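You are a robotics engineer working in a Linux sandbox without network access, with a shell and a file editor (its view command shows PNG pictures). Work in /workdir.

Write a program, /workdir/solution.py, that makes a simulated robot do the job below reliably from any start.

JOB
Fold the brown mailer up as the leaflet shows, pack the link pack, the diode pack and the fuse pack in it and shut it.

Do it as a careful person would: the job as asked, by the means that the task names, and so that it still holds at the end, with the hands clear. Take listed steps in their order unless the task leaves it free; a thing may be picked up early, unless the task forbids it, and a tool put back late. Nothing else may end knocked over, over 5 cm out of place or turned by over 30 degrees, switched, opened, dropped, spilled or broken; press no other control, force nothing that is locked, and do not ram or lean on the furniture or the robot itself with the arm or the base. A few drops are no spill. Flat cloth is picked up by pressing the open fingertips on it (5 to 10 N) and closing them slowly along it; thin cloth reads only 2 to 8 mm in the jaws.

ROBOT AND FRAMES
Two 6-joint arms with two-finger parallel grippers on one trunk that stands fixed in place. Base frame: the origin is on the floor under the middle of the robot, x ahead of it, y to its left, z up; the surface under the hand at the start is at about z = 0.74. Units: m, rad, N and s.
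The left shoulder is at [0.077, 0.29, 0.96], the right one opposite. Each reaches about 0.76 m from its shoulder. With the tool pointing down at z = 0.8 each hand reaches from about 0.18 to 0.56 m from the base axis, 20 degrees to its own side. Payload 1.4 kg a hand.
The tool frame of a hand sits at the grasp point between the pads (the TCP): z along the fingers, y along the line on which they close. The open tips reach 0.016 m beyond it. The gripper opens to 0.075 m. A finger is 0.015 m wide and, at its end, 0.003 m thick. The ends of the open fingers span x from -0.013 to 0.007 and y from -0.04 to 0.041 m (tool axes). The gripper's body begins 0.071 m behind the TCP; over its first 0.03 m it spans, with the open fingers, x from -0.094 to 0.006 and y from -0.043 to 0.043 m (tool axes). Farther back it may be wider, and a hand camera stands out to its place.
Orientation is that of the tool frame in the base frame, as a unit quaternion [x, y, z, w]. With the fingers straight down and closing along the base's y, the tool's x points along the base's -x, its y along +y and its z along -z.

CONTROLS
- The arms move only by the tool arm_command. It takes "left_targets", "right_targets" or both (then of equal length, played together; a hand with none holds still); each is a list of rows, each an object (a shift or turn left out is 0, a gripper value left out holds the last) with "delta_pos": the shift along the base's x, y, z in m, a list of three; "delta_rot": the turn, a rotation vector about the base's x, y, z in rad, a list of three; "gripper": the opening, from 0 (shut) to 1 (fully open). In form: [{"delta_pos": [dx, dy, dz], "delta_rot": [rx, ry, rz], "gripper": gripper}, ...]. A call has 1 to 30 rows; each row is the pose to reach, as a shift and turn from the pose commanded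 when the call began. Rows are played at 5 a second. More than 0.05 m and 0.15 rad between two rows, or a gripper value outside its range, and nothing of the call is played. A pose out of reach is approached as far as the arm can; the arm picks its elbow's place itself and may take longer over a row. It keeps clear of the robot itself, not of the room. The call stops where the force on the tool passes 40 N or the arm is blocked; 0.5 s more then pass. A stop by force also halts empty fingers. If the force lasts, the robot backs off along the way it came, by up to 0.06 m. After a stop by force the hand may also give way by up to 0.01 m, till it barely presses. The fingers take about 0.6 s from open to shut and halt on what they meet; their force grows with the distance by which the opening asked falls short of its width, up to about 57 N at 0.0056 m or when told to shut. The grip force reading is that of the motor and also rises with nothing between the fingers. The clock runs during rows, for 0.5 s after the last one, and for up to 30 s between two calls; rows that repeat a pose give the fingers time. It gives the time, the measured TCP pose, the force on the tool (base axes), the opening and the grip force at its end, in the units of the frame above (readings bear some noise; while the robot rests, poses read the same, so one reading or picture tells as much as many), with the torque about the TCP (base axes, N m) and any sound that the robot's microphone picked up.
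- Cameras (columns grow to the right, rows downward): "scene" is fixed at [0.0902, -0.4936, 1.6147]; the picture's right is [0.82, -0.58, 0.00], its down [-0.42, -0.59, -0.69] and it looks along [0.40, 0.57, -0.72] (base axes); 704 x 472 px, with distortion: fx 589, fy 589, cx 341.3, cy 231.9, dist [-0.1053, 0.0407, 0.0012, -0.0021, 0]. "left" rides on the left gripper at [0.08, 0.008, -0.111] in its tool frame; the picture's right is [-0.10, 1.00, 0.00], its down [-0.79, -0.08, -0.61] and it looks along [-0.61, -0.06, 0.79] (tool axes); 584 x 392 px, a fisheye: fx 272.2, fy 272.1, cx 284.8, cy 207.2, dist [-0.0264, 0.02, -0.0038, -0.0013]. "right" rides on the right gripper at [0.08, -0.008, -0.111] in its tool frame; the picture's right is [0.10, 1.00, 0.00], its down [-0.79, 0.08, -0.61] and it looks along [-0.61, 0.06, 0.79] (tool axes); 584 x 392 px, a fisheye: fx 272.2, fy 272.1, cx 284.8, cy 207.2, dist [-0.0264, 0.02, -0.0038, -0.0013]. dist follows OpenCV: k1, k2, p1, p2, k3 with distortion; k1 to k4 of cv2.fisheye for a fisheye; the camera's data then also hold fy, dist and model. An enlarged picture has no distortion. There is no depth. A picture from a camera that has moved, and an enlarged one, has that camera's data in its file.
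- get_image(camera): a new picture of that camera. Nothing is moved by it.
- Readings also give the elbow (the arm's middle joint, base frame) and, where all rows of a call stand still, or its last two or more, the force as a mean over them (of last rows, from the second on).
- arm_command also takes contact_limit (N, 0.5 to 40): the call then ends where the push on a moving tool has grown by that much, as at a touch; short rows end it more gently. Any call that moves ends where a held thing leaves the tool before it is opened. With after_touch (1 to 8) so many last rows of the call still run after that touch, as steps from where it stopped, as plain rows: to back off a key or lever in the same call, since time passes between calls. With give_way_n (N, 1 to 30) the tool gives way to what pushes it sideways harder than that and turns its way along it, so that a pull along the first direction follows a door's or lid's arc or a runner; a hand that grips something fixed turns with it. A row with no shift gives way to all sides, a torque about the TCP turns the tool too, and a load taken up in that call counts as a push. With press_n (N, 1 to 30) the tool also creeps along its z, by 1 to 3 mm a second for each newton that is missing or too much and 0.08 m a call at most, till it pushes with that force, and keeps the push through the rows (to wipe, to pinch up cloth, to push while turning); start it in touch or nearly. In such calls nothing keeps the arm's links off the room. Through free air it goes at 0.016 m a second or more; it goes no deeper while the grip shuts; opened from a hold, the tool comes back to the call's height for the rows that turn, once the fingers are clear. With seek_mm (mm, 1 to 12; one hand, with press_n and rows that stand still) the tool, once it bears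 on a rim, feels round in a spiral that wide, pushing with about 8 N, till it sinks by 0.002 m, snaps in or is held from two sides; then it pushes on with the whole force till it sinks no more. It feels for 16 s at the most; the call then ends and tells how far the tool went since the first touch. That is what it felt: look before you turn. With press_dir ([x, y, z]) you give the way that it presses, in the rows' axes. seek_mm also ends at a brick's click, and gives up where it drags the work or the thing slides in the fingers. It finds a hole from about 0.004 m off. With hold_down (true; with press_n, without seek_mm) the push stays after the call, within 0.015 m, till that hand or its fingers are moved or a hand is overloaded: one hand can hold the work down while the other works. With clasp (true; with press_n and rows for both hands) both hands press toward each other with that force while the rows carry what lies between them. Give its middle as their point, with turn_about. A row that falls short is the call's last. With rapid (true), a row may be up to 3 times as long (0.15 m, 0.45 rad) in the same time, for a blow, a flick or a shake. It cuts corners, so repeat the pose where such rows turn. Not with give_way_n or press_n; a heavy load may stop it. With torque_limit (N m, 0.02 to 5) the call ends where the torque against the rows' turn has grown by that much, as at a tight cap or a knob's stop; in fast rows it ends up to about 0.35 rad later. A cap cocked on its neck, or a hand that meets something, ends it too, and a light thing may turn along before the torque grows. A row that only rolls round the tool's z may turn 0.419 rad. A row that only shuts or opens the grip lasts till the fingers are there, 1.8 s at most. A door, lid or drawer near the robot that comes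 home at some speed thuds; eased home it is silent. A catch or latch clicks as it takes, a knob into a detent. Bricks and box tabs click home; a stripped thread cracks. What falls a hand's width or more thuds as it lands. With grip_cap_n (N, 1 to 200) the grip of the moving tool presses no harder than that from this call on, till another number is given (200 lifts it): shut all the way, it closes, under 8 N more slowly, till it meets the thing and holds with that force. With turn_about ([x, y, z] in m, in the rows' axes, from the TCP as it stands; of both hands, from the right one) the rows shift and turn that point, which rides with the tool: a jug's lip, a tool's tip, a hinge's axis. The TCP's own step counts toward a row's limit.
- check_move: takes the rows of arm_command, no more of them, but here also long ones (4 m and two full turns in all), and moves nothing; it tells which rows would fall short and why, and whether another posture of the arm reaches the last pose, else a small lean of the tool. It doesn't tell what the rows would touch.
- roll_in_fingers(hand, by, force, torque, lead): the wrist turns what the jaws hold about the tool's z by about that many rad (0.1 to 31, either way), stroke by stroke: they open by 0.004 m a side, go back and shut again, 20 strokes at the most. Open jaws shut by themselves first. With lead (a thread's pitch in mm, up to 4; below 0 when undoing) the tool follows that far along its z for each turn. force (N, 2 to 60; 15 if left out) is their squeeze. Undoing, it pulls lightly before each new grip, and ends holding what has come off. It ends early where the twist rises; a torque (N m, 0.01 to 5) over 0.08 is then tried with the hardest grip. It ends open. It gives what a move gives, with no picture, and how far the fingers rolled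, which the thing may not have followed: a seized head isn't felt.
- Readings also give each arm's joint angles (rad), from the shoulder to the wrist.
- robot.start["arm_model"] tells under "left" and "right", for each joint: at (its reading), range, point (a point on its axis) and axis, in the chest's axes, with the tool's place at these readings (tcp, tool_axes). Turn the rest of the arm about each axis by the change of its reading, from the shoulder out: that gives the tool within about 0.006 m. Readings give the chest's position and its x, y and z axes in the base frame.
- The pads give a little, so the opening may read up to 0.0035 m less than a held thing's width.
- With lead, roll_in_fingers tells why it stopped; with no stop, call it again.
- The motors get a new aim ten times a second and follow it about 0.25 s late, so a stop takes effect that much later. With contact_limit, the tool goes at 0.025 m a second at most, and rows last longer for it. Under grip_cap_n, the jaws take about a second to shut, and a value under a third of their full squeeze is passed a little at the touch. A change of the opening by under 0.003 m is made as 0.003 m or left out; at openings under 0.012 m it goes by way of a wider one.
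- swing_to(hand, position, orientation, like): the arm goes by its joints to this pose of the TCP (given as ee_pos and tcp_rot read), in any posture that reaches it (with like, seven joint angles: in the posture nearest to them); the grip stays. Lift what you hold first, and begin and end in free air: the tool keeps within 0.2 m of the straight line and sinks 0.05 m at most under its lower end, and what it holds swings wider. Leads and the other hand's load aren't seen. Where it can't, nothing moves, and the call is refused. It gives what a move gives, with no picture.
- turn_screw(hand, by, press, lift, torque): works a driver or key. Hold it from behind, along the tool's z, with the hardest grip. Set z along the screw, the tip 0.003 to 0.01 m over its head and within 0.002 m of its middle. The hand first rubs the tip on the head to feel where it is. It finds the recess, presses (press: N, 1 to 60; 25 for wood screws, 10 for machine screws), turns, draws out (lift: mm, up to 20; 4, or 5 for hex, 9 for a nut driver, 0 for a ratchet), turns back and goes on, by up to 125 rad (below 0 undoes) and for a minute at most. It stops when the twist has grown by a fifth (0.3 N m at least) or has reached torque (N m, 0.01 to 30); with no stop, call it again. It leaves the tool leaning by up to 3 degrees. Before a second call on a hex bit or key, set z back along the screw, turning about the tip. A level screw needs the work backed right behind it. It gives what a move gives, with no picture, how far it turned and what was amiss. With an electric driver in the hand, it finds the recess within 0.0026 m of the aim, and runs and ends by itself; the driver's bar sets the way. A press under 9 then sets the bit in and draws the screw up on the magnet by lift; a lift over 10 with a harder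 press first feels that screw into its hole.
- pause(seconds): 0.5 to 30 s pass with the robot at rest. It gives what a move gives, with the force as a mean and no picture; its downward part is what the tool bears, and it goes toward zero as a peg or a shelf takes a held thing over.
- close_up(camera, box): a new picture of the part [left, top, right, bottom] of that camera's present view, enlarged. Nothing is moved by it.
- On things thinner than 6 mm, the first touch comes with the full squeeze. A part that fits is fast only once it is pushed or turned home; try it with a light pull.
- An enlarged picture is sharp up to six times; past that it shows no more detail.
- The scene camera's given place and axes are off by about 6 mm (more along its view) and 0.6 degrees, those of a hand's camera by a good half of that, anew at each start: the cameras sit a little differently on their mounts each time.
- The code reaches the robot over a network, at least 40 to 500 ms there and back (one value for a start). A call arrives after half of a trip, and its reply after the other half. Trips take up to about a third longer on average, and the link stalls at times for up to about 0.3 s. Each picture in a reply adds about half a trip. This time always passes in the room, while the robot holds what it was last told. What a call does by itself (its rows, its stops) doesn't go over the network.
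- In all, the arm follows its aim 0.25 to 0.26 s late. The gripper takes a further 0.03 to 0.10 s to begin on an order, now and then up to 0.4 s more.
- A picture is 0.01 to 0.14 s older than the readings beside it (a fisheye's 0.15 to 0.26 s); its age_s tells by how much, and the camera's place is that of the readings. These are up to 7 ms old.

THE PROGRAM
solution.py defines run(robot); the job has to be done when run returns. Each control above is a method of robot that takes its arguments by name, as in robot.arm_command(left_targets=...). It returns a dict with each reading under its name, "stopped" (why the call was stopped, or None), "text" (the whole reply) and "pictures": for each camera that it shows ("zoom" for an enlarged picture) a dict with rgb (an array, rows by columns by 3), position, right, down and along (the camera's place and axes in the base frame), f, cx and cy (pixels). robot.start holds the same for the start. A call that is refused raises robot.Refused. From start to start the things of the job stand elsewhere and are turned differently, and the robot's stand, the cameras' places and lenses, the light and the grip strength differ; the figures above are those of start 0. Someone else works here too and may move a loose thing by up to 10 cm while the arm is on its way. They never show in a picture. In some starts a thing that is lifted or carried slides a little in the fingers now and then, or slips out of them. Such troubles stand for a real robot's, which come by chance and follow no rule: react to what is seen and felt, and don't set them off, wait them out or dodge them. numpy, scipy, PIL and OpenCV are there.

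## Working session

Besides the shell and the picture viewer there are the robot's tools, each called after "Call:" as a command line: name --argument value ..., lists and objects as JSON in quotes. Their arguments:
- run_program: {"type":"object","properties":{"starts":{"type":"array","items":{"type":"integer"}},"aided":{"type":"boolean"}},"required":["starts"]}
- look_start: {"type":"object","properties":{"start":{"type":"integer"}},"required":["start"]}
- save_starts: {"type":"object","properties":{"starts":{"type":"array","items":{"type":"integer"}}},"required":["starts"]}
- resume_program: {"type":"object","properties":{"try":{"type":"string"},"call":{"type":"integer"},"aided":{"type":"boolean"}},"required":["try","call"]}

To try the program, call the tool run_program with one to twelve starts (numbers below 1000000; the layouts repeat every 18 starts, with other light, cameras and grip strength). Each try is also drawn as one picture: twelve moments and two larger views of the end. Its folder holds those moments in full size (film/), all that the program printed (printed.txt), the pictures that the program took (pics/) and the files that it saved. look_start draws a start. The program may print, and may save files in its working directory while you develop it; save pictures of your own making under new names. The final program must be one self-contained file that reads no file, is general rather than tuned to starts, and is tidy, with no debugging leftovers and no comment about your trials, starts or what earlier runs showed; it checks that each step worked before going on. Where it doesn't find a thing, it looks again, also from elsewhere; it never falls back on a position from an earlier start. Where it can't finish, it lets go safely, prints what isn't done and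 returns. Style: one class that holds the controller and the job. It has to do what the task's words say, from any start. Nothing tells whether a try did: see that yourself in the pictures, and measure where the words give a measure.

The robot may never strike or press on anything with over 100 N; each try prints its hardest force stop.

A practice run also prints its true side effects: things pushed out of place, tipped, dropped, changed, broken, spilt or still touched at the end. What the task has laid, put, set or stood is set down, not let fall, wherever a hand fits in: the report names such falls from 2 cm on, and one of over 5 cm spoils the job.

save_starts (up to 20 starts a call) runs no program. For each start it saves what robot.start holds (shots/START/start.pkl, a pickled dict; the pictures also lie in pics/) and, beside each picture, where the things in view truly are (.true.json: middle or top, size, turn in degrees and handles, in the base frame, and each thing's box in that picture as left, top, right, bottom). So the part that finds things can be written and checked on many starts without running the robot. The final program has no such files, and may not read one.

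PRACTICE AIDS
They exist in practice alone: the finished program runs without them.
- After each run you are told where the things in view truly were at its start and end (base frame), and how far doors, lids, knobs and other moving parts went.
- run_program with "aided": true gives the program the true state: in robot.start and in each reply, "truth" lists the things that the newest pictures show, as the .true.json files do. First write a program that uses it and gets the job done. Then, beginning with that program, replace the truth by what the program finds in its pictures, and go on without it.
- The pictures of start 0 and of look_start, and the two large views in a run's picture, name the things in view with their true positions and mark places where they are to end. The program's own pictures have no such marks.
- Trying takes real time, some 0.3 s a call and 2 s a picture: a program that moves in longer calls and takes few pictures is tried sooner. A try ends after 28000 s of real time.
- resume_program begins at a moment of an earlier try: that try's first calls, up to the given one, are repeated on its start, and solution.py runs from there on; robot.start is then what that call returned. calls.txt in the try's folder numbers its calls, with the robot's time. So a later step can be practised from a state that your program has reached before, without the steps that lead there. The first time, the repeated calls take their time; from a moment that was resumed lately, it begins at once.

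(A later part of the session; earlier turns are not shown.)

```bash
cd /workdir; wc -l src/*.py; cat src/g_fold.py
```

```text
  261 src/a_geometry.py
  375 src/b_vision.py
  156 src/c_poses.py
  177 src/d_control.py
   73 src/e_seeing.py
  200 src/f_packs.py
  562 src/g_fold.py
 1804 total
    # ------------------------------------------------------------------ folding

    def grip(self, hand, T):
        """Shuts the jaws on a panel's faces."""
        self.move({hand: (T, 0)}, hold=3, grip_cap_n=200)
        if self.gap(hand) < GRIPPED:
            raise RuntimeError('the grip missed the card')

    def pin(self, hand, T, force, gap=0.):
        """Holds the floor down with the fingertips."""
        self.move({hand: [(shifted(T, z=.03), gap), shifted(T, z=.008), shifted(T, z=.004), (T, gap, -2 * Z),
                          (T, gap, -force * Z)]}, step=.02, grip_cap_n=20)

    def unpin(self, hand):
        T = self.here(hand)
        self.move({hand: [(T, None, SLACK), shifted(T, z=.088)]}, step=.03, angle=.13)

    def withdraw(self, hand):
        """Lets go and backs a hand out along its fingers and up."""
        T = self.here(hand)
        gap = min(JAWS, max(.025, self.gap(hand) + .012))
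        self.move({hand: [(T, gap, SLACK)] * 4 + [backed(T, .03), shifted(backed(T, .04), z=.06)]}, step=.015, hold=2)

    def off_site(self, site):
        """How far the mailer's flap ends lie from where they would be at this site."""
        ends = [[0, .2, 0], [0, -.2, 0]]
        return np.linalg.norm(apply(self.mailer(), ends) - apply(site, ends), axis=1).max()

    def bring(self, tolerance=.011):
        """Draws the blank to the work site with the fingertips of both hands."""
        for attempt in range(6):
            if self.off_site(self.site) < tolerance + .002 * attempt:
                return
            start, self.frame = self.mailer(), pose([0, 0, TABLE])
            x = .088 if min(start[0, 3], self.site[0, 3]) < .335 else 0
            points = {hand: [apply(invert(self.frame) @ T, [x, k * .135, CARD]) * [1, k, 1] for T in (start, self.site)]
                      for hand, k in SIGN.items()}
            keys = {hand: upright(first, 0, 5) for hand, (first, _) in points.items()}
            self.travel({hand: (shifted(T, z=.07), 0) for hand, T in keys.items()}, hold=2)
            if not self.locate([self.view(hand) for hand in HANDS], {}):
                self.look(*HANDS)
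            elif self.off_site(start) < .008:
                self.frame = pose([0, 0, TABLE])
                self.drag(keys, {hand: last - first for hand, (first, last) in points.items()}, 9, 2.5)
                self.state[PLACE] = place_of(self.site)
                self.look(*HANDS)
        if self.off_site(self.site) > tolerance + .011:
            raise RuntimeError('the blank would not slide into reach')

    def pinch_up(self, hand, toe, outward, width, turned, roll):
        """Sets one fingertip down behind a crease, takes the panel's edge with the other and rolls the panel up."""
        toe, side = np.array(toe), -np.sign(upright(toe, *turned)[:3, 1] @ outward)
        edge = toe @ outward + width

        def rolled(angle, gap=JAWS):
            R = turn(np.cross(outward, Z), angle)
            return pose(toe - R @ toe, R) @ upright(toe, *turned, finger_tip(side, gap + .002))

        self.travel({hand: (shifted(rolled(4), z=.04), JAWS)})
        self.move({hand: shifted(rolled(4), z=.008)})
        self.move({hand: [(rolled(4), JAWS, -2 * Z)] * 2 + [(rolled(4), JAWS, -14 * Z)]}, step=.004)
        toe[:2] = self.tip(hand, finger_tip(side, JAWS + .002))[:2]
        width = edge - toe @ outward
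        gap = min(JAWS, width + .009)
        self.move({hand: [(rolled(4, gap), gap), rolled(1, gap), rolled(-2.5, gap)]}, hold=1, grip_cap_n=20)
        short = to_vector(self.here(hand)[:3, :3] @ self.aimed(hand)[:3, :3].T) @ np.cross(outward, Z) / DEG
        flat = -2.5 - np.clip(short, 0, 3)
        self.move({hand: [(rolled(flat, gap), gap, -18 * Z), (rolled(flat, width), 0)]}, hold=2, grip_cap_n=10)
        # The outer finger slides up to the edge as its load goes over to the other one.
        self.move({hand: [rolled(angle, width) for angle in np.linspace(flat, 5, 19)]})
        self.move({hand: [rolled(angle, self.gap(hand)) for angle in np.linspace(12, roll, 4)]}, hold=3, grip_cap_n=15)
        self.move({hand: [(rolled(roll), JAWS, -10 * Z)] * 3 + [(rolled(30), JAWS, SLACK), shifted(rolled(24), z=.006),
                                                               shifted(rolled(24), z=.045)]}, step=.02)

    def lift_flap(self, hand):
        self.bring(.03)
        self.pinch_up(hand, [-.008, .171, CARD], Y, .0665, (0, 10, 0), 48 - max(0, self.bend(f'{hand} inner') - 3))
        self.look(hand, expected={f'{hand} inner': 20})

    def lift_front(self):
        self.bring(.03)
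        self.pinch_up(RIGHT, [-.052, .06, CARD], -X, .069, (-90, 0, -20), 44)
        self.look(RIGHT, expected={'front': 17})

    def raise_front(self):
        """Bends the front wall far over, so that it springs back to upright."""
        self.bring(.03)
        lean = np.interp(self.mailer()[0, 3], [.34, .37], [2, 20])
        start = shifted(front_push(17, lean)[0], -.013)
        holder = upright([.04, .045, CARD], -90, 0, -36)
        self.travel({RIGHT: (shifted(start, z=.06), JAWS), LEFT: (shifted(holder, z=.06), .0225)})
        self.pin(LEFT, holder, 25, .0225)
        self.move({RIGHT: creeping(start)}, step=.02)
        self.move({RIGHT: [front_push(angle, lean) for angle in (17, 30, 45, 60, 75, 90, 105, 120)]}, step=.007)
        for last, angle in ((120, 137), (137, 151), (151, 151)):
            force = turn(Y, angle - last) @ self.needed_force(RIGHT) + turn(Y, angle) @ Z * .08 * (angle - last)
            self.move({RIGHT: (front_push(angle)[0], .045, force * min(1, 13 / np.linalg.norm(force)))}, .006, hold=1)
        self.wait(10)
        easing = [(*front_push(angle)[:2], share * front_push(angle)[2])
                  for angle, share in ((135, .6), (120, .4), (100, .1), (75, 0))]
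        self.move({RIGHT: easing + [shifted(backed(easing[-1][0], .04), z=.01)]}, step=.015)
        self.unpin(LEFT)
        self.look(*HANDS, expected={'front': 88, 'left front ear': -14, 'right front ear': -14})

    def fork_wing(self):
        """Lifts the blank by its front wall, so that the right hand gets round the wing and grips it."""
        self.bring(.03)
        fork = wing_fork()
        self.travel({RIGHT: (shifted(fork, 0, .06, .06), .06), LEFT: (shifted(front_grip(), z=.05), .045)})
        self.move({LEFT: front_grip()}, step=.025)
        self.grip(LEFT, front_grip())
        self.move({LEFT: [front_grip(5), front_grip(17)],
                   RIGHT: [shifted(fork, 0, .06, .03), shifted(fork, 0, .055, .005)]}, step=.015, hold=1)
        self.move({RIGHT: fork}, step=.015)
        raised = [wing_grip(12, 27, .178, .11, 86), wing_grip(27, 22, .178, .11, 100)]
        self.move({LEFT: [front_grip(8.5), front_grip()], RIGHT: raised}, step=.015, hold=1)
        self.grip(RIGHT, raised[-1])
        self.move({LEFT: [(front_grip(), .0225)] * 3 + [shifted(front_grip(), z=.045)]}, step=.025)
        self.assume({'back': 22, 'lid': 4, 'right wing': 22})

    def raise_back(self):
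        """Stands the back wall and the lid up by the right wing, while the left hand pins the floor."""
        if self.bend('back') < 28:
            self.fork_wing()
        else:
            self.grip_from_side(RIGHT, wing_grip(self.bend('back'), self.bend('right wing'), .178, .11, 100))
        pin, angles = upright([-.008, 0, CARD], -90, 10, -16), self.state[BENDS].copy()
        self.move({LEFT: (shifted(pin, z=.085), 0)}, step=.025)
        self.pin(LEFT, pin, 16)
        self.locate([self.view(LEFT)], {})
        self.state[BENDS] = angles
        tip = self.tip(RIGHT)
        at = (.0565 + np.hypot(tip[0] - .0565, tip[2]), .092 + (tip[1] - .092) / np.cos(self.bend('right wing') * DEG), 100)
        self.move({RIGHT: [(wing_grip(back, wing, *at), 0, turn(Y, -back) @ [-.5, 0, .7 + .024 * back])
                           for back, wing in ((40, 20), (60, 15), (82, 7)) if back > self.bend('back')]}, hold=1)
        lag = np.clip(self.aimed(RIGHT)[0, 3] - self.here(RIGHT)[0, 3] - .003, -.01, 0)
        self.move({RIGHT: (shifted(wing_grip(83, 7, *at), lag), 0, [-3, 0, -14])})
        self.assume({'back': 80})
        self.unpin(LEFT)
        self.travel({LEFT: upright([-.04, .2, .12], -60, 10, -25)})
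        self.take_hold(RIGHT, 'wing', wing_grip(86, 5, *at), [-3, 0, -16], lag)
        self.look(LEFT, expected={'back': 85, 'lid': 2, 'right wing': 5})
        if self.bend('back') < 65:
            self.holder = self.held = None
            raise RuntimeError('the back wall did not come up')

    def steady(self):
        """Has the holding hand press the mailer on the table, where the mailer now is."""
        self.move({self.holder: (shifted(self.hold, self.hold_lead), 0, self.hold_push)}, hold=1)
        if not self.is_held():
            raise RuntimeError('the hold on the mailer was lost')

    def is_held(self):
        return self.gap(self.holder) > GRIPPED and np.linalg.norm(self.tip(self.holder) - apply(self.hold, TIP)) < .028

    def straighten(self):
        """Moves the holding hand so that the back wall, as last seen, comes upright."""
        error = self.bend('back') - 87.5
        self.lean_back(np.clip(self.hold_lead + .0008 * error * (abs(error) > 1.5), -.016, .006))

    def lean_back(self, lead):
        """Leans the back wall out by the holding hand, as long as no side wall keeps it upright."""
        if not self.is_braced():
            self.hold_lead = lead
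        self.steady()

    def is_braced(self):
        return max(self.bend(f'{hand} top') for hand in HANDS) >= 60

    def shift_tray(self, tolerance):
        """Carries the mailer, by its front wall and with the holding hand, to where its sides can be reached."""
        self.site = on_table(TRAY_X, self.site[1, 3], 0)
        holder, hand = self.holder, OTHER[self.holder or LEFT]
        for attempt in range(3):
            if self.off_site(self.site) < tolerance + .004 * attempt:
                return
            T, way = self.grip_front(hand), invert(self.mailer()) @ shifted(self.site, .003)
            keys = {hand: [(T, 0, [3 if holder else 0, 0, -1]), sided(hand, way) @ T]}
            if holder:
                held = shifted(self.hold, self.hold_lead)
                keys[holder] = [(held, 0, [-3, 0, -4]), sided(holder, way) @ held]
            self.move(keys, step=.008, hold=1)
            self.state[PLACE] = place_of(self.site)
            self.frame = self.mailer()
            if holder:
                self.steady()
            self.release(hand, 'front')
            self.look(hand)

    def fold_back_ear(self, hand):
        def key(angle, effort=1.):
            T, axes = back_ear_push(angle)
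            return T, 0, effort * axes[:, 2] * (.4 + .016 * angle)

        self.hold_lid(OTHER[hand])
        start, most = key(-24)[0], 144 + 10 * (self.attempt > 0)
        self.travel({hand: (shifted(start, -.01, .045, .05), 0)})
        self.move({hand: [shifted(start, 0, .03, .02), start]}, step=.025)
        self.move({hand: [key(angle) for angle in np.linspace(-10, most, 10)]}, step=.01, angle=.12, hold=15)
        self.move({hand: [key(120, .4), key(95, 0), key(70, 0), shifted(key(70)[0], 0, .05, .06)]}, step=.02, angle=.14)
        self.look(hand, expected={f'{hand} back ear': 84})

    def fold_front_ear(self, hand):
        self.hold_lid(OTHER[hand])
        T = front_ear_grip(32)[0]
        start = shifted(T, *apply(front_ear_grip(-8)[0], TIP) - apply(T, TIP) + .004 * X)
        self.travel({hand: (shifted(start, z=.06), .055)})
        self.move({hand: start}, step=.02)
        self.move({hand: [(start, .015), (start, .015), (blend(start, T, .5), 0)]})
        self.grip(hand, T)
        self.move({hand: [front_ear_grip(angle) for angle in np.linspace(40, 150, 7)]}, angle=.13, hold=20)
        if self.gap(hand) < GRIPPED:
            raise RuntimeError('the ear slipped out of the grip')
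        self.assume({f'{hand} front ear': 85})
        end = front_ear_grip(88, 0)
        self.move({hand: [front_ear_grip(120, .4), end] + [(end[0], .019)] * 2 + [shifted(end[0], z=.045)]},
                  step=.02, angle=.14)
        self.look(hand)

    def take_hold(self, hand, part, T, push, lead=0.):
        """Presses the mailer down with a hand that has gripped this part of it, and has the other hand let go."""
        other, other_part, keys = self.holder, self.held, {hand: (shifted(T, lead), 0, push)}
        if other:
            keys[other] = (self.here(other), 0, SLACK)
        self.move(keys, hold=int(not other))
        self.holder, self.held, self.hold, self.hold_push, self.hold_lead = hand, part, T, np.array(push), lead
        if other:
            self.release(other, other_part)
            self.look(other)

    def release(self, hand, part):
        """Opens a holding hand and takes it off the lid or the front wall."""
        T = self.here(hand)
        self.move({hand: [(T, 0, SLACK)] + [(T, .035)] * 3 + [shifted(T, 0, .055 * (part != 'front'), .08)]}, step=.025)

    def let_go(self):
        hand, part = self.holder, self.held
        if hand:
            self.holder = self.held = None
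            self.release(hand, part)
            self.look(hand)

    def lid_grip(self, x, y, heading):
        """Grip on the lid as it now stands, over the wing."""
        return face_grip(panel('lid', back=self.bend('back'), lid=self.bend('lid')), x, y, -heading)

    def grip_from_side(self, hand, T):
        self.travel({hand: [(shifted(T, -.04, .06, .09), .055), shifted(T, 0, .055, .08)]})
        self.move({hand: [backed(T, .02), T]}, step=.025)
        self.grip(hand, T)

    def hold_lid(self, hand):
        """Has a hand hold the mailer down by its lid, at a place where the other hand reaches its side."""
        if (self.holder, self.held) == (hand, 'lid'):
            return self.shift_tray(.03)
        if not self.holder and not self.is_braced():
            self.raise_back()
        if self.holder == hand:
            self.hold_lid(OTHER[hand])
        self.grip_from_side(hand, self.lid_grip(.162, .083, 122))
        self.take_hold(hand, 'lid', wing_grip(88, 0, .162, .083, 122), [-3, 0, -18], -.001)
        self.shift_tray(.016)

    def roll_side(self, hand):
        """Raises a side wall, from wherever it stands, rolls its flap over the ears and locks it."""
        self.hold_lid(OTHER[hand])
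        outer, flap = self.bend(f'{hand} outer'), self.bend(f'{hand} top') + self.bend(f'{hand} inner')
        if self.attempt and outer < 8 and flap < 45:
            # A back ear that is not quite in lies on the wall and keeps it down.
            self.fold_back_ear(hand)
        if (self.attempt or hand == RIGHT) and outer < 38:
            self.bend_wing_back(hand)
        if outer < 38 and flap < 42:
            self.push_flap(hand, outer, outer + flap)
< truncated lines 284-296 >
...ing': -5})

    def push_flap(self, hand, outer, heading):
        """Raises a side wall by its flap, first by the flap's edge and then on its face."""
        def ahead(path):
            return [(max(outer, at[0]), *at[1:]) for at in path if at[1] > heading - 4]

        if heading < 60:
            start = flap_edge_push(outer, heading, np.interp(heading, [22, 58], [22, 28]), .016)
        else:
            start = flap_face_push(outer, heading, .044, 32, 0, 0)[0]
        start, lead = shifted(start, y=.011 + .0001 * heading * (heading > 30)), self.hold_lead
        # Leaning the lid back takes its wing further out of the way.
        self.lean_back(lead + .002)
        self.travel({hand: (shifted(start, 0, -.005 * (heading < 30), .05), 0)})
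        self.move({hand: creeping(start)}, step=.02)
        keys = [(flap_edge_push(*at), 0, [0, -1.4, .7])
                for at in ahead([(0, 22, 23, .016), (8, 38, 25, .018), (22, 58, 28, .02)])]
        keys += [flap_face_push(*at) for at in ahead([(40, 82, .044, 32, 0, 1.1), (58, 106, .042, 34, .02, 1.2)])]
        self.move({hand: keys}, step=.01)
        if self.lag(hand)[1] < -.009:
            raise RuntimeError('the side flap caught on something')
        self.move({hand: [flap_face_push(76, 130, .042, 30, .06, 1.2), flap_face_push(88, 152, .043, 26, JAWS, 1.3)]}, .01)
        self.lean_back(lead)
        self.move({hand: flap_pinch(175, .036, 26)}, step=.006, hold=2, grip_cap_n=12)
        if self.lag(hand)[1] < -.018:
            raise RuntimeError('the finger ran off the side flap')
        self.move({hand: flap_pinch(192, .036, 24)}, step=.004)

    def push_corner(self, hand, outer):
        """Bends a side wall up by its upper edge, so that it stays at half height."""
        start = shifted(corner_push(outer)[0], y=.016)
        self.travel({hand: (shifted(start, 0, .032, .085), 0)})
        self.move({hand: [shifted(start, 0, .028, .022), *creeping(start)]}, step=.02)
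        self.sweep(hand, corner_push, lambda angle: 1.5 + .02 * angle, (outer, outer + 22, 68, 92), 3)
        self.ease_off(hand, corner_push, ((70, 1), (45, 0)), (0, .06, .04))
        self.look(hand, expected={f'{hand} outer': 48})
        if self.bend(f'{hand} outer') < 35:
            raise RuntimeError('the side wall did not come up')

    def push_outer_wall(self, hand):
        """Stands up a side wall from half height with the outer finger, while the inner one bends its flap over."""
        def key(y, z, gap, force):
            return astride([.021, y, z], 44, -30, finger_tip(-1, gap)), gap, -force * Y

        self.travel({hand: key(.18, .14, JAWS, 0)})
        self.move({hand: [key(.175, .094, JAWS, 0), key(.14, .09, JAWS, 1), key(.115, .082, JAWS, 1)]}, step=.012)
        for at in ((.1, .08, JAWS, 1), (.092, .078, .06, 2), (.082, .076, .05, 4), (.072, .074, .044, 5)):
            self.move({hand: key(*at)}, step=.006, hold=3, grip_cap_n=12)

    def lock_side(self, hand):
        """Pinches the inner wall against the outer one and presses them down till the tabs click."""
        self.clicked = False
        self.move({hand: [flap_pinch(208, .036, 22), flap_pinch(220, .037, 19), flap_pinch(232, .038, 15)]}, step=.004)
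        T, _, force = flap_pinch(255, .041, 4)
        self.move({hand: (T, .0165, force)}, step=.006)
        self.move({hand: palm_press(.026, 0, 0)}, hold=4)
        if not .006 < self.gap(hand) < .024:
            raise RuntimeError('the inner wall did not come down inside the ears')
        self.move({hand: palm_press(.011, 0, 14)}, step=.006, hold=6, grip_cap_n=8)
        for gap in (.01, .0094, .0107):
            self.press_wall(hand, gap)
        self.move({hand: palm_press(.008, .018, 20)}, hold=4, grip_cap_n=20)
        T = palm_press(.012, 0, 0)[0]
        self.move({hand: [(T, .026, SLACK), shifted(T, z=.02), shifted(T, z=.085)]}, step=.025, hold=1)
        locked = dict.fromkeys(sprung_side(hand), 90)
        self.assume({f'{hand} front ear': 88, f'{hand} back ear': 88, **sprung_side(hand)})
        self.look(hand, expected=locked)
        # Only the outer wall shows in outline. It stays upright once the tabs hold, and they click only once.
        holds = self.bend(f'{hand} outer') > 78 and (self.clicked or self.attempt > 0)
        self.assume(locked if holds else {f'{hand} top': 40, f'{hand} inner': 72})

    def press_wall(self, hand, gap):
        """Presses a side wall's top ever harder with the gripper's body, while the jaws only guide it, till it clicks."""
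        if not self.clicked:
            self.move({hand: [palm_press(.016, .015, 0)] * 3 + [palm_press(.016, gap, 0)]}, hold=3, grip_cap_n=12)
        for force in (8, 14, 18, 22, 25):
            if not self.clicked:
                self.move({hand: palm_press(.011, gap, force)}, step=.006, hold=3, grip_cap_n=12)

    def sweep(self, hand, push_at, force_at, stages, seconds, holder_push=None):
        """Pushes a flap through its arc in stages, correcting for how far the fingertips trail at each."""
        lead = np.zeros(3)
        for first, last in zip(stages, stages[1:]):
            for angles in (np.linspace(first, last, int((last - first) / 14) + 2)[1:], [last], [last]):
                keys = {hand: [(shifted(T, *axes @ lead), 0, axes[:, 2] * force_at(angle))
                               for angle, (T, axes) in zip(angles, map(push_at, angles))]}
                if holder_push:
                    keys[self.holder] = [(self.hold, 0, self.hold_push + holder_push(angle)) for angle in angles]
                self.move(keys, step=.011, angle=.12, hold=int(5 * seconds) * (last == stages[-1]))
                T, axes = push_at(last)
                error = axes.T @ (apply(T, TIP) - self.tip(hand))
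                if np.linalg.norm(error) > .03:
                    raise RuntimeError('the flap would not give way')
                lead = np.clip(lead + .8 * error, -.016, .016)
                if error[2] < .008:
                    break

    def ease_off(self, hand, push_at, forces, away):
        """Lets a flap spring back against the fingertips and takes them away."""
        keys = [(push_at(angle)[0], 0, push_at(angle)[1][:, 2] * force) for angle, force in forces]
        self.move({hand: keys + [shifted(keys[-1][0], *away)]}, step=.02, angle=.14)

    def hold_lid_high(self, hand):
        """Has a hand hold the lid from the side, which leaves the tuck flap and the other wing free."""
        if (self.holder, self.held) == (hand, 'top'):
            return
        if not self.holder:
            self.shift_tray(.04)
        steep, T = (self.lid_grip(.172, .072, heading) for heading in (130, 112))
        self.travel({hand: [(shifted(steep, -.08, .1, .04), .045), shifted(steep, 0, .094, .04)]})
        self.move({hand: [backed(T, .02), T]}, step=.025)
        self.grip(hand, T)
        self.take_hold(hand, 'top', wing_grip(88, 0, .172, .072, 112), [0, 0, -12])

    def grip_front(self, hand):
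        T = panel('front', front=self.bend('front')) @ invert(panel('front', front=90)) @ FRONT_HOLD
        self.travel({hand: (shifted(T, z=.06), .034)})
        self.move({hand: T}, step=.02)
        self.grip(hand, T)
        return T

    def hold_front(self, hand):
        if (self.holder, self.held) != (hand, 'front'):
            self.take_hold(hand, 'front', self.grip_front(hand), [0, 0, -8])

    def fold_tuck(self, hand):
        self.hold_lid_high(OTHER[hand])
        start = shifted(tuck_push(0)[0], .022)
        self.travel({hand: [(shifted(start, -.05, .12), 0), shifted(start, 0, .09, .01)]})
        self.move({hand: start}, step=.025)
        self.sweep(hand, tuck_push, lambda angle: np.interp(angle, [0, 15, 45], [1, 4, 5.6]),
                   (0, 30, 42, 60, 80, 105, 127), 6,
                   lambda angle: np.interp(angle, [0, 20, 60, 120], [0, 2, 2.5, 0]) * X)
        self.ease_off(hand, tuck_push, ((105, 1.5), (80, 0), (55, 0)), (-.01, .115, 0))
        self.look(hand, expected={'tuck': 78})

    def fold_wing(self, hand):
        """Folds a wing in and, since it shows only from the far side, frees the other hand to look at it."""
        def push_at(angle):
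            return wing_push(angle, lid_is_free=not first)

        first, wing = hand == RIGHT, f'{hand} wing'
        (self.hold_lid_high if first else self.hold_front)(OTHER[hand])
        start = shifted(push_at(0)[0], .018)
        self.travel({hand: (shifted(start, 0, .04, .03), 0)})
        self.move({hand: start}, step=.025)
        self.sweep(hand, push_at, lambda angle: .5 + .018 * angle, (0, 70, 125, 158), 3.5)
        self.ease_off(hand, push_at, ((130, .8), (100, 0), (70, 0)), (-.03, .05, .02))
        self.assume({wing: 88})
        self.look(hand)
        if first:
            self.hold_front(hand)
        else:
            self.let_go()
        self.assume({wing: 0})
        self.look(OTHER[hand], expected={wing: 88})

    def shut(self, hand):
        """Pinches the tuck flap to the lid, leads it in behind the front wall and presses the lid down."""
        def stage(keys, gain=.8, **options):
            self.move({hand: [(shifted(T, *lead), gap, push) for T, gap, push in keys]}, **options)
            if self.lag(hand)[2] < -.017:
                self.rise_from_lid(hand)
                raise RuntimeError('the lid caught on the tray')
            lead[:] = np.clip(lead + gain * (apply(keys[-1][0], TIP) - self.tip(hand)), -.015, .015)

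        def pinch(angle, *rest):
            return tuck_pinch(max(angle, lid), *rest)

        if self.attempt and self.bend('lid') < 30:
            # This far open, only a wing can have stopped the lid.
            for side in (RIGHT, LEFT):
                self.fold_wing(side)
        self.let_go()
        lead, lid = np.zeros(3), self.bend('lid') * (self.bend('lid') > 15)
        start, gap, _ = pinch(0, 66, .042, 0, .06) if lid < 66 else lid_press(lid - 8, 4, 0, .026, .06)
        self.travel({hand: [(shifted(start, -.05, .04, .03), gap), shifted(start, z=.015)]})
        if lid < 66:
            stage([pinch(0, 80, .042, 0, .058), pinch(3, 97, .04, 1, .054), pinch(6, 110, .038, 1.5, .046)],
                  step=.007, grip_cap_n=14)
            stage([pinch(9, 118, .037, 1.5), pinch(13, 122, .036, 2)], step=.006, hold=1)
            stage([pinch(24, 122, .036, 2), pinch(36, 122, .036, 2)], step=.009)
            stage([pinch(46, 122, .036, 1.5), pinch(56, 121, .036, 1.5)], step=.009)
            stage([pinch(68, 118, .036, 1.5)], gain=.5, step=.008)
            stage([lid_press(69, 26, 2, .032, .046), lid_press(71, 15, 2.5, .028, .055),
                   lid_press(75, 4, 3, .026, .06)], gain=0, step=.006)
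        stage([lid_press(83, -4, 4, .025, .06), lid_press(92, -8, 6, .024, .06), lid_press(92, -8, 10, .024, .06)],
              step=.008, hold=2)
        self.wait(12)
        self.rise_from_lid(hand)
        self.assume({'tuck': 88, 'left wing': 90, 'right wing': 90})
        self.look(*HANDS, expected={'lid': 90})

    def rise_from_lid(self, hand):
        """Takes a hand off the lid, high enough to clear it if it springs open."""
        T = self.here(hand)
        above = shifted(T, z=.23 - self.tip(hand)[2])
        self.move({hand: [(T, .06, SLACK)] * 2 + [above, shifted(above, -.03, .09)]}, step=.025, angle=.13)

    # ------------------------------------------------------------------ the job

    def recover(self, expected):
        """After a mishap: renews the hold on the mailer, takes the free hands away and looks."""
        self.carrying, self.frame = False, self.mailer()
        if self.holder and not (self.is_held() and self.agreement >= RECOGNISED):
            self.holder = self.held = None
        if self.holder:
            self.steady()
        elif not self.is_braced() and self.bend('back') > 20:
            expected = {'back': self.bend('back') / 2, **expected}
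            self.assume({'back': 0})
        free = [hand for hand in HANDS if hand != self.holder]
        for hand in free:
            self.withdraw(hand)
        self.look(*free, expected=expected)

    def persist(self, goal, step, *arguments):
        """Repeats a step till it runs through or, if its goal names a crease and an angle, till that bend is seen."""
        def unbent():
            return {crease: angle for crease, angle in goal.items() if self.bend(crease) < angle}

        for self.attempt in range(4):
            try:
                step(*arguments)
                if not unbent():
                    return
                trouble = f'the {next(iter(goal))} did not stay folded'
            except RuntimeError as error:
                trouble = str(error)
                self.recover(after_mishap(unbent()))
                if goal and not unbent():
                    return
            print(f'Setback: {trouble}')
        raise RuntimeError(trouble)

    def steps(self):
        """Each step's name, its goal (see persist) and its method with any arguments."""
        return [('find the blank', {}, self.survey),
                ('make room', {}, self.clear_site),
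                ('bring the blank', {}, self.bring),
                *((f'lift the {hand} flap', {f'{hand} inner': 12}, self.lift_flap, hand) for hand in HANDS),
                ('lift the front wall', {'front': 12}, self.lift_front),
                ('raise the front wall', {'front': 75}, self.raise_front),
                ('raise the back wall', {'back': 65}, self.raise_back),
                *((f'fold the {hand} {ear}', {f'{hand} {ear}': 60}, step, hand) for hand in (RIGHT, LEFT)
                  for ear, step in (('back ear', self.fold_back_ear), ('front ear', self.fold_front_ear))),
                *((f'roll in the {hand} side', {f'{hand} top': 60}, self.roll_side, hand) for hand in HANDS),
                *((f'pack the {name}', {}, self.pack, name) for name in PACKS),
                ('fold the tuck flap', {'tuck': 55}, self.fold_tuck, RIGHT),
                *((f'fold the {hand} wing', {f'{hand} wing': 35}, self.fold_wing, hand) for hand in (RIGHT, LEFT)),
                ('shut the lid', {'lid': 82}, self.shut, LEFT)]

    def stand_down(self):
        """Lets go of whatever the hands hold and takes them out of the way."""
        self.carrying, self.frame = False, self.mailer()
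        for hand in sorted(HANDS, key=lambda hand: hand == self.holder):
            try:
                self.withdraw(hand)
                self.rest(hand)
            except (RuntimeError, self.robot.Refused) as error:
                print(f'The {hand} hand is not clear: {error}')

    def run(self):
        steps = self.steps()
        for done, (_, *step) in enumerate(steps):
            try:
                self.persist(*step)
            except (RuntimeError, self.robot.Refused) as error:
                print(f'Stopped: {error}. Not done: ' + ', '.join(name for name, *_ in steps[done:]))
                self.stand_down()
                return


def run(robot):
    Job(robot).run()
```

```bash
cd /workdir; sed -n 280,300p src/g_fold.py; cat src/c_poses.py
```

```text
        self.lock_side(hand)

    def bend_wing_back(self, hand):
        """Bends a wing, such as the one by which the lid was raised, out of the side flap's way."""
        self.grip_from_side(hand, wing_grip(89, 3, .176, .126, 122))
        self.move({hand: (wing_grip(90, -13, .176, .126, 122), 0, X)}, hold=5)
        self.release(hand, 'wing')
        self.look(hand, expected={f'{hand} wing': -5})

    def push_flap(self, hand, outer, heading):
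        """Raises a side wall by its flap, first by the flap's edge and then on its face."""
        def ahead(path):
            return [(max(outer, at[0]), *at[1:]) for at in path if at[1] > heading - 4]

        if heading < 60:
            start = flap_edge_push(outer, heading, np.interp(heading, [22, 58], [22, 28]), .016)
        else:
            start = flap_face_push(outer, heading, .044, 32, 0, 0)[0]
        start, lead = shifted(start, y=.011 + .0001 * heading * (heading > 30)), self.hold_lead
        # Leaning the lid back takes its wing further out of the way.
        self.lean_back(lead + .002)
# Fingertip place, yaw and leans of the hands for the first pictures, about the work site.
SURVEY = [(-.085, .16, .16, 5, 30, -5), (-.005, .175, .09, 60, 40, 10), (.035, .175, .07, 90, -15, 10),
          (-.035, .075, .1, 20, -25, -30), (.045, .165, .09, -100, -10, -40), (.035, .135, .08, -100, 35, -25),
          (-.045, .15, .13, -20, 15, -10)]
LOOKOUTS = [upright([-.05, .21, .14], -20, 25, -10), upright([-.07, .19, .17], -40, 20, -20),
            upright([-.01, .25, .15], 0, 15, -20)]
OVER_TRAY = upright([-.035, .03, .13], -80, 3, -10)
SEARCH = [upright([0, .24, .15], 10, 5, 0), OVER_TRAY, upright([.13, .22, .13], 0, 30, 0),
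          upright([-.08, .2, .13], -30, -15, -10)]
FRONT_HOLD = upright([-.0565, .062, .044], -90, 0, -36)
SLACK = np.zeros(6)
GRIPPED = .0007
RECOGNISED = .6

# Where the fingers come down to the table: at the side flaps' ends, and to fork up the right wing.
FLAP_ROOM = rectangle(-.04, .04, -.268, .268)
FORK_ROOM = rectangle(.14, .26, -.245, 0)
ELBOW_ROOM = rectangle(-.08, .16, 0, .37)
BEHIND_LID = rectangle(.2, .45, -.17, .17)
TRAY_X = .4
SLOTS = {'link pack': -.051, 'diode pack': .001, 'fuse pack': .054}


def creeping(T):
    """The last few millimetres down to a pose, in rows short enough for a gentle touch."""
    return [shifted(T, z=z) for z in (.012, .007, .003, 0)]


def front_push(angle, first_lean=20.):
    """Key that pushes the front wall, which stands at this angle: first by its edge, then on its face."""
    F, lean = panel('front', front=angle), np.interp(angle, [17, 50, 65, 110], [first_lean, 20, 20, 0])
    gap = np.interp(angle, [17, 45], [JAWS, .045])
    at, bite = finger_tip(-1, gap), np.interp(angle, [17, 30], [.012, .016])
    if angle < 90 - lean:
        T = backed(upright(apply(F, [-.1215, .062, 0]), -90, lean, -32, at), -bite)
    else:
        T = upright(apply(F, [-.1065, .055, 0]), -90, lean, -32, at)
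    return T, gap, F[:3, 2] * (1.4 + .021 * angle) + X * np.interp(angle, [45, 60], [3.5 - .1 * lean, 0])


def front_grip(tilt=0.):
    """Grip on the upright front wall, lifted so that the blank slopes by this angle."""
    return pose([-.0565, 0, .345 * np.sin(tilt * DEG)], turn(Y, .7 * tilt)) @ upright([0, .06, .046], -90, 0, -30)


def wing_grip(back, wing, x, y, heading):
    return face_grip(panel('wing', back=back, wing=wing), x, y, -heading)


def wing_fork():
    """The open fingers round the edge of a wing that the lifted blank holds off the table."""
    T = face_grip(panel('wing', back=8, lid=-13, wing=32), .178, .112, -80)
    x, y, _ = apply(T, TIP)
    return shifted(T, .176 - x, .114 - y, .006 - apply(T, finger_points(.06))[:, 2].min())


def back_ear_push(angle):
    """Pose that touches the back ear at this angle, and the ear's axes."""
    F = panel('back ear', back=87, back_ear=angle)
    turned = (np.interp(angle, [0, 45, 100, 140], values)
              for values in ((20, 32, 42, 45), (2, 21, 32, 39), (-43, -42, -40, -38)))
    return against(upright(apply(F, [.0705, .138, 0]), *turned), F, 'left back ear'), F[:3, :3]


def front_ear_grip(angle, effort=1.):
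    F = panel('front ear', front=86, front_ear=angle)
    return face_grip(F, -.096, .131, 14), 0, effort * F[:3, 2] * (.4 + .007 * angle)


def side_flap(outer, heading):
    """Frame of the inner wall, for the outer wall's angle and the inner wall's own heading; x and lean of the hand."""
    F = panel('inner', outer=outer, top=.2 * (heading - outer - 20), inner=.8 * (heading - outer) + 4)
    return F, np.interp(heading, [30, 150], [.004, .021]), np.interp(heading, [30, 80, 180], [12, 30, 44])


def flap_edge_push(outer, heading, lean_in, depth):
    F, x, lean = side_flap(outer, heading)
    return astride(apply(F, [x, .2375, 0]), lean, -lean_in, [-.004, -.003 - .154 * depth, .016 - depth])


def flap_face_push(outer, heading, out, lean_in, gap, force):
    F, x, lean = side_flap(outer, heading)
    T = astride(apply(F, [x, .175 + out, 0]), lean, -lean_in, finger_tip(-1, gap))
    return against(T, F, 'left inner', gap, (-1,)), gap, force * F[:3, 2] - .5 * Y


def corner_push(outer):
    """Pose with the fingertips under the outer wall's upper edge, and the wall's axes."""
    F = panel('outer', outer=outer)
    lean_x, lean_in = np.interp(outer, [15, 80], [12, 36]), np.interp(outer, [15, 60, 95], [39, 38, 25])
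    T = against(astride(apply(F, [.008, .158, 0]), lean_x, -lean_in), F, 'left outer')
    return shifted(T, z=max(0, .005 - apply(T, TIP)[2])), F[:3, :3]


def flap_pinch(heading, out, lean_in):
    """Key with one finger on the upright outer wall and the other on the inner wall, which it rolls in."""
    top = np.interp(heading, [180, 232, 255, 270], [12, 14, 44, 60])
    F = panel('inner', outer=90, top=top, inner=heading - 90 - top)
    point = apply(F, [.021, .175 + out, 0])
    gap = (.1047 - point[1]) / np.cos(lean_in * DEG)
    force = F[:3, 2] * np.clip((heading - 110) / 40, 0, 2.5) - 3.5 * min(1, (heading - 170) / 50) * Y
    return astride(point, 44, -lean_in, finger_tip(-1, gap)), gap, force


def sprung_side(hand):
    """Angles to which a rolled side wall springs back if it has not locked."""
    return {f'{hand} outer': 50, f'{hand} top': 40, f'{hand} inner': 72}


def after_mishap(goal):
    """The most that a step with this goal, which broke off, can be taken to have done to its creases."""
    for hand in HANDS:
        if f'{hand} top' in goal:
            return sprung_side(hand)
    return {crease: 25 if crease.endswith(('ear', 'wing', 'tuck')) else angle + 15 for crease, angle in goal.items()}


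def palm_press(height, gap, force):
    """Key astride the side wall, whose top the gripper's body presses down."""
    T = astride([.021, .1, height], 44, 0)
    return T, gap, np.r_[-force * Z, np.cross(T[:3, :3] @ [.005, 0, -.087], -force * Z)]


def tuck_push(angle):
    F = panel('tuck', back=88, tuck=angle)
    out, *turned = (np.interp(angle, [0, 45, 90, 130], values) for values in
                    ((.044, .048, .046, .044), (60, 50, 40, 30), (-8, 5, 20, 32), (-52, -45, -35, -28)))
    return against(upright(apply(F, [.2305 + out, .03, 0]), *turned), F, 'tuck'), F[:3, :3]


def wing_push(angle, lid_is_free):
    """Pose that touches the wing at this angle, and the wing's axes; a lid that isn't held gives way to the push."""
    give, *turned = (np.interp(angle, [0, 45, 90, 125, 160], values) for values in
                     ((0, 8, 5.5, 0, -9), (70, 45, 40, 35, 32), (-7, 10, 22, 40, 54), (-38, -48, -50, -48, -46)))
    F = panel('wing', back=88, lid=lid_is_free * give, wing=angle)
    return against(upright(apply(F, [.174, .13, 0]), *turned), F, 'left wing'), F[:3, :3]


def tuck_pinch(lid, tuck, out, force, gap=None):
    """Key with the front fingertip on the tuck flap and, unless the gap is given, the back one on the lid."""
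    point, F = apply(panel('tuck', back=88, lid=lid, tuck=tuck), [.2305 + out, .02, 0]), panel('lid', back=88, lid=lid)
    lean_x, lean_in = (np.interp(lid, [0, 13, 24, 36, 46, 56, 68], values)
                       for values in ((-5, -5, -3, 5, 15, 24, 32), (40, 36, 30, 24, 20, 18, 18)))
    closing = upright(point, -90, lean_x, -lean_in)[:3, 1]
    side = np.sign(closing[0])
    gap = gap or np.clip((F[:3, 3] - point) @ F[:3, 2] / (side * closing @ F[:3, 2]), .014, JAWS)
    return upright(point, -90, lean_x, -lean_in, finger_tip(-side, gap)), gap, -force * Z


def lid_press(lid, lean_x, force, back, gap):
    """Key with the back fingertip on the lid, this far behind its front edge."""
    point = apply(panel('lid', back=88, lid=lid), [.2305 - back, .02, 0])
    side = np.sign(upright(point, -90, lean_x, -18)[0, 1])
    return upright(point, -90, lean_x, -18, finger_tip(side, gap + CARD)), gap, -force * Z
```

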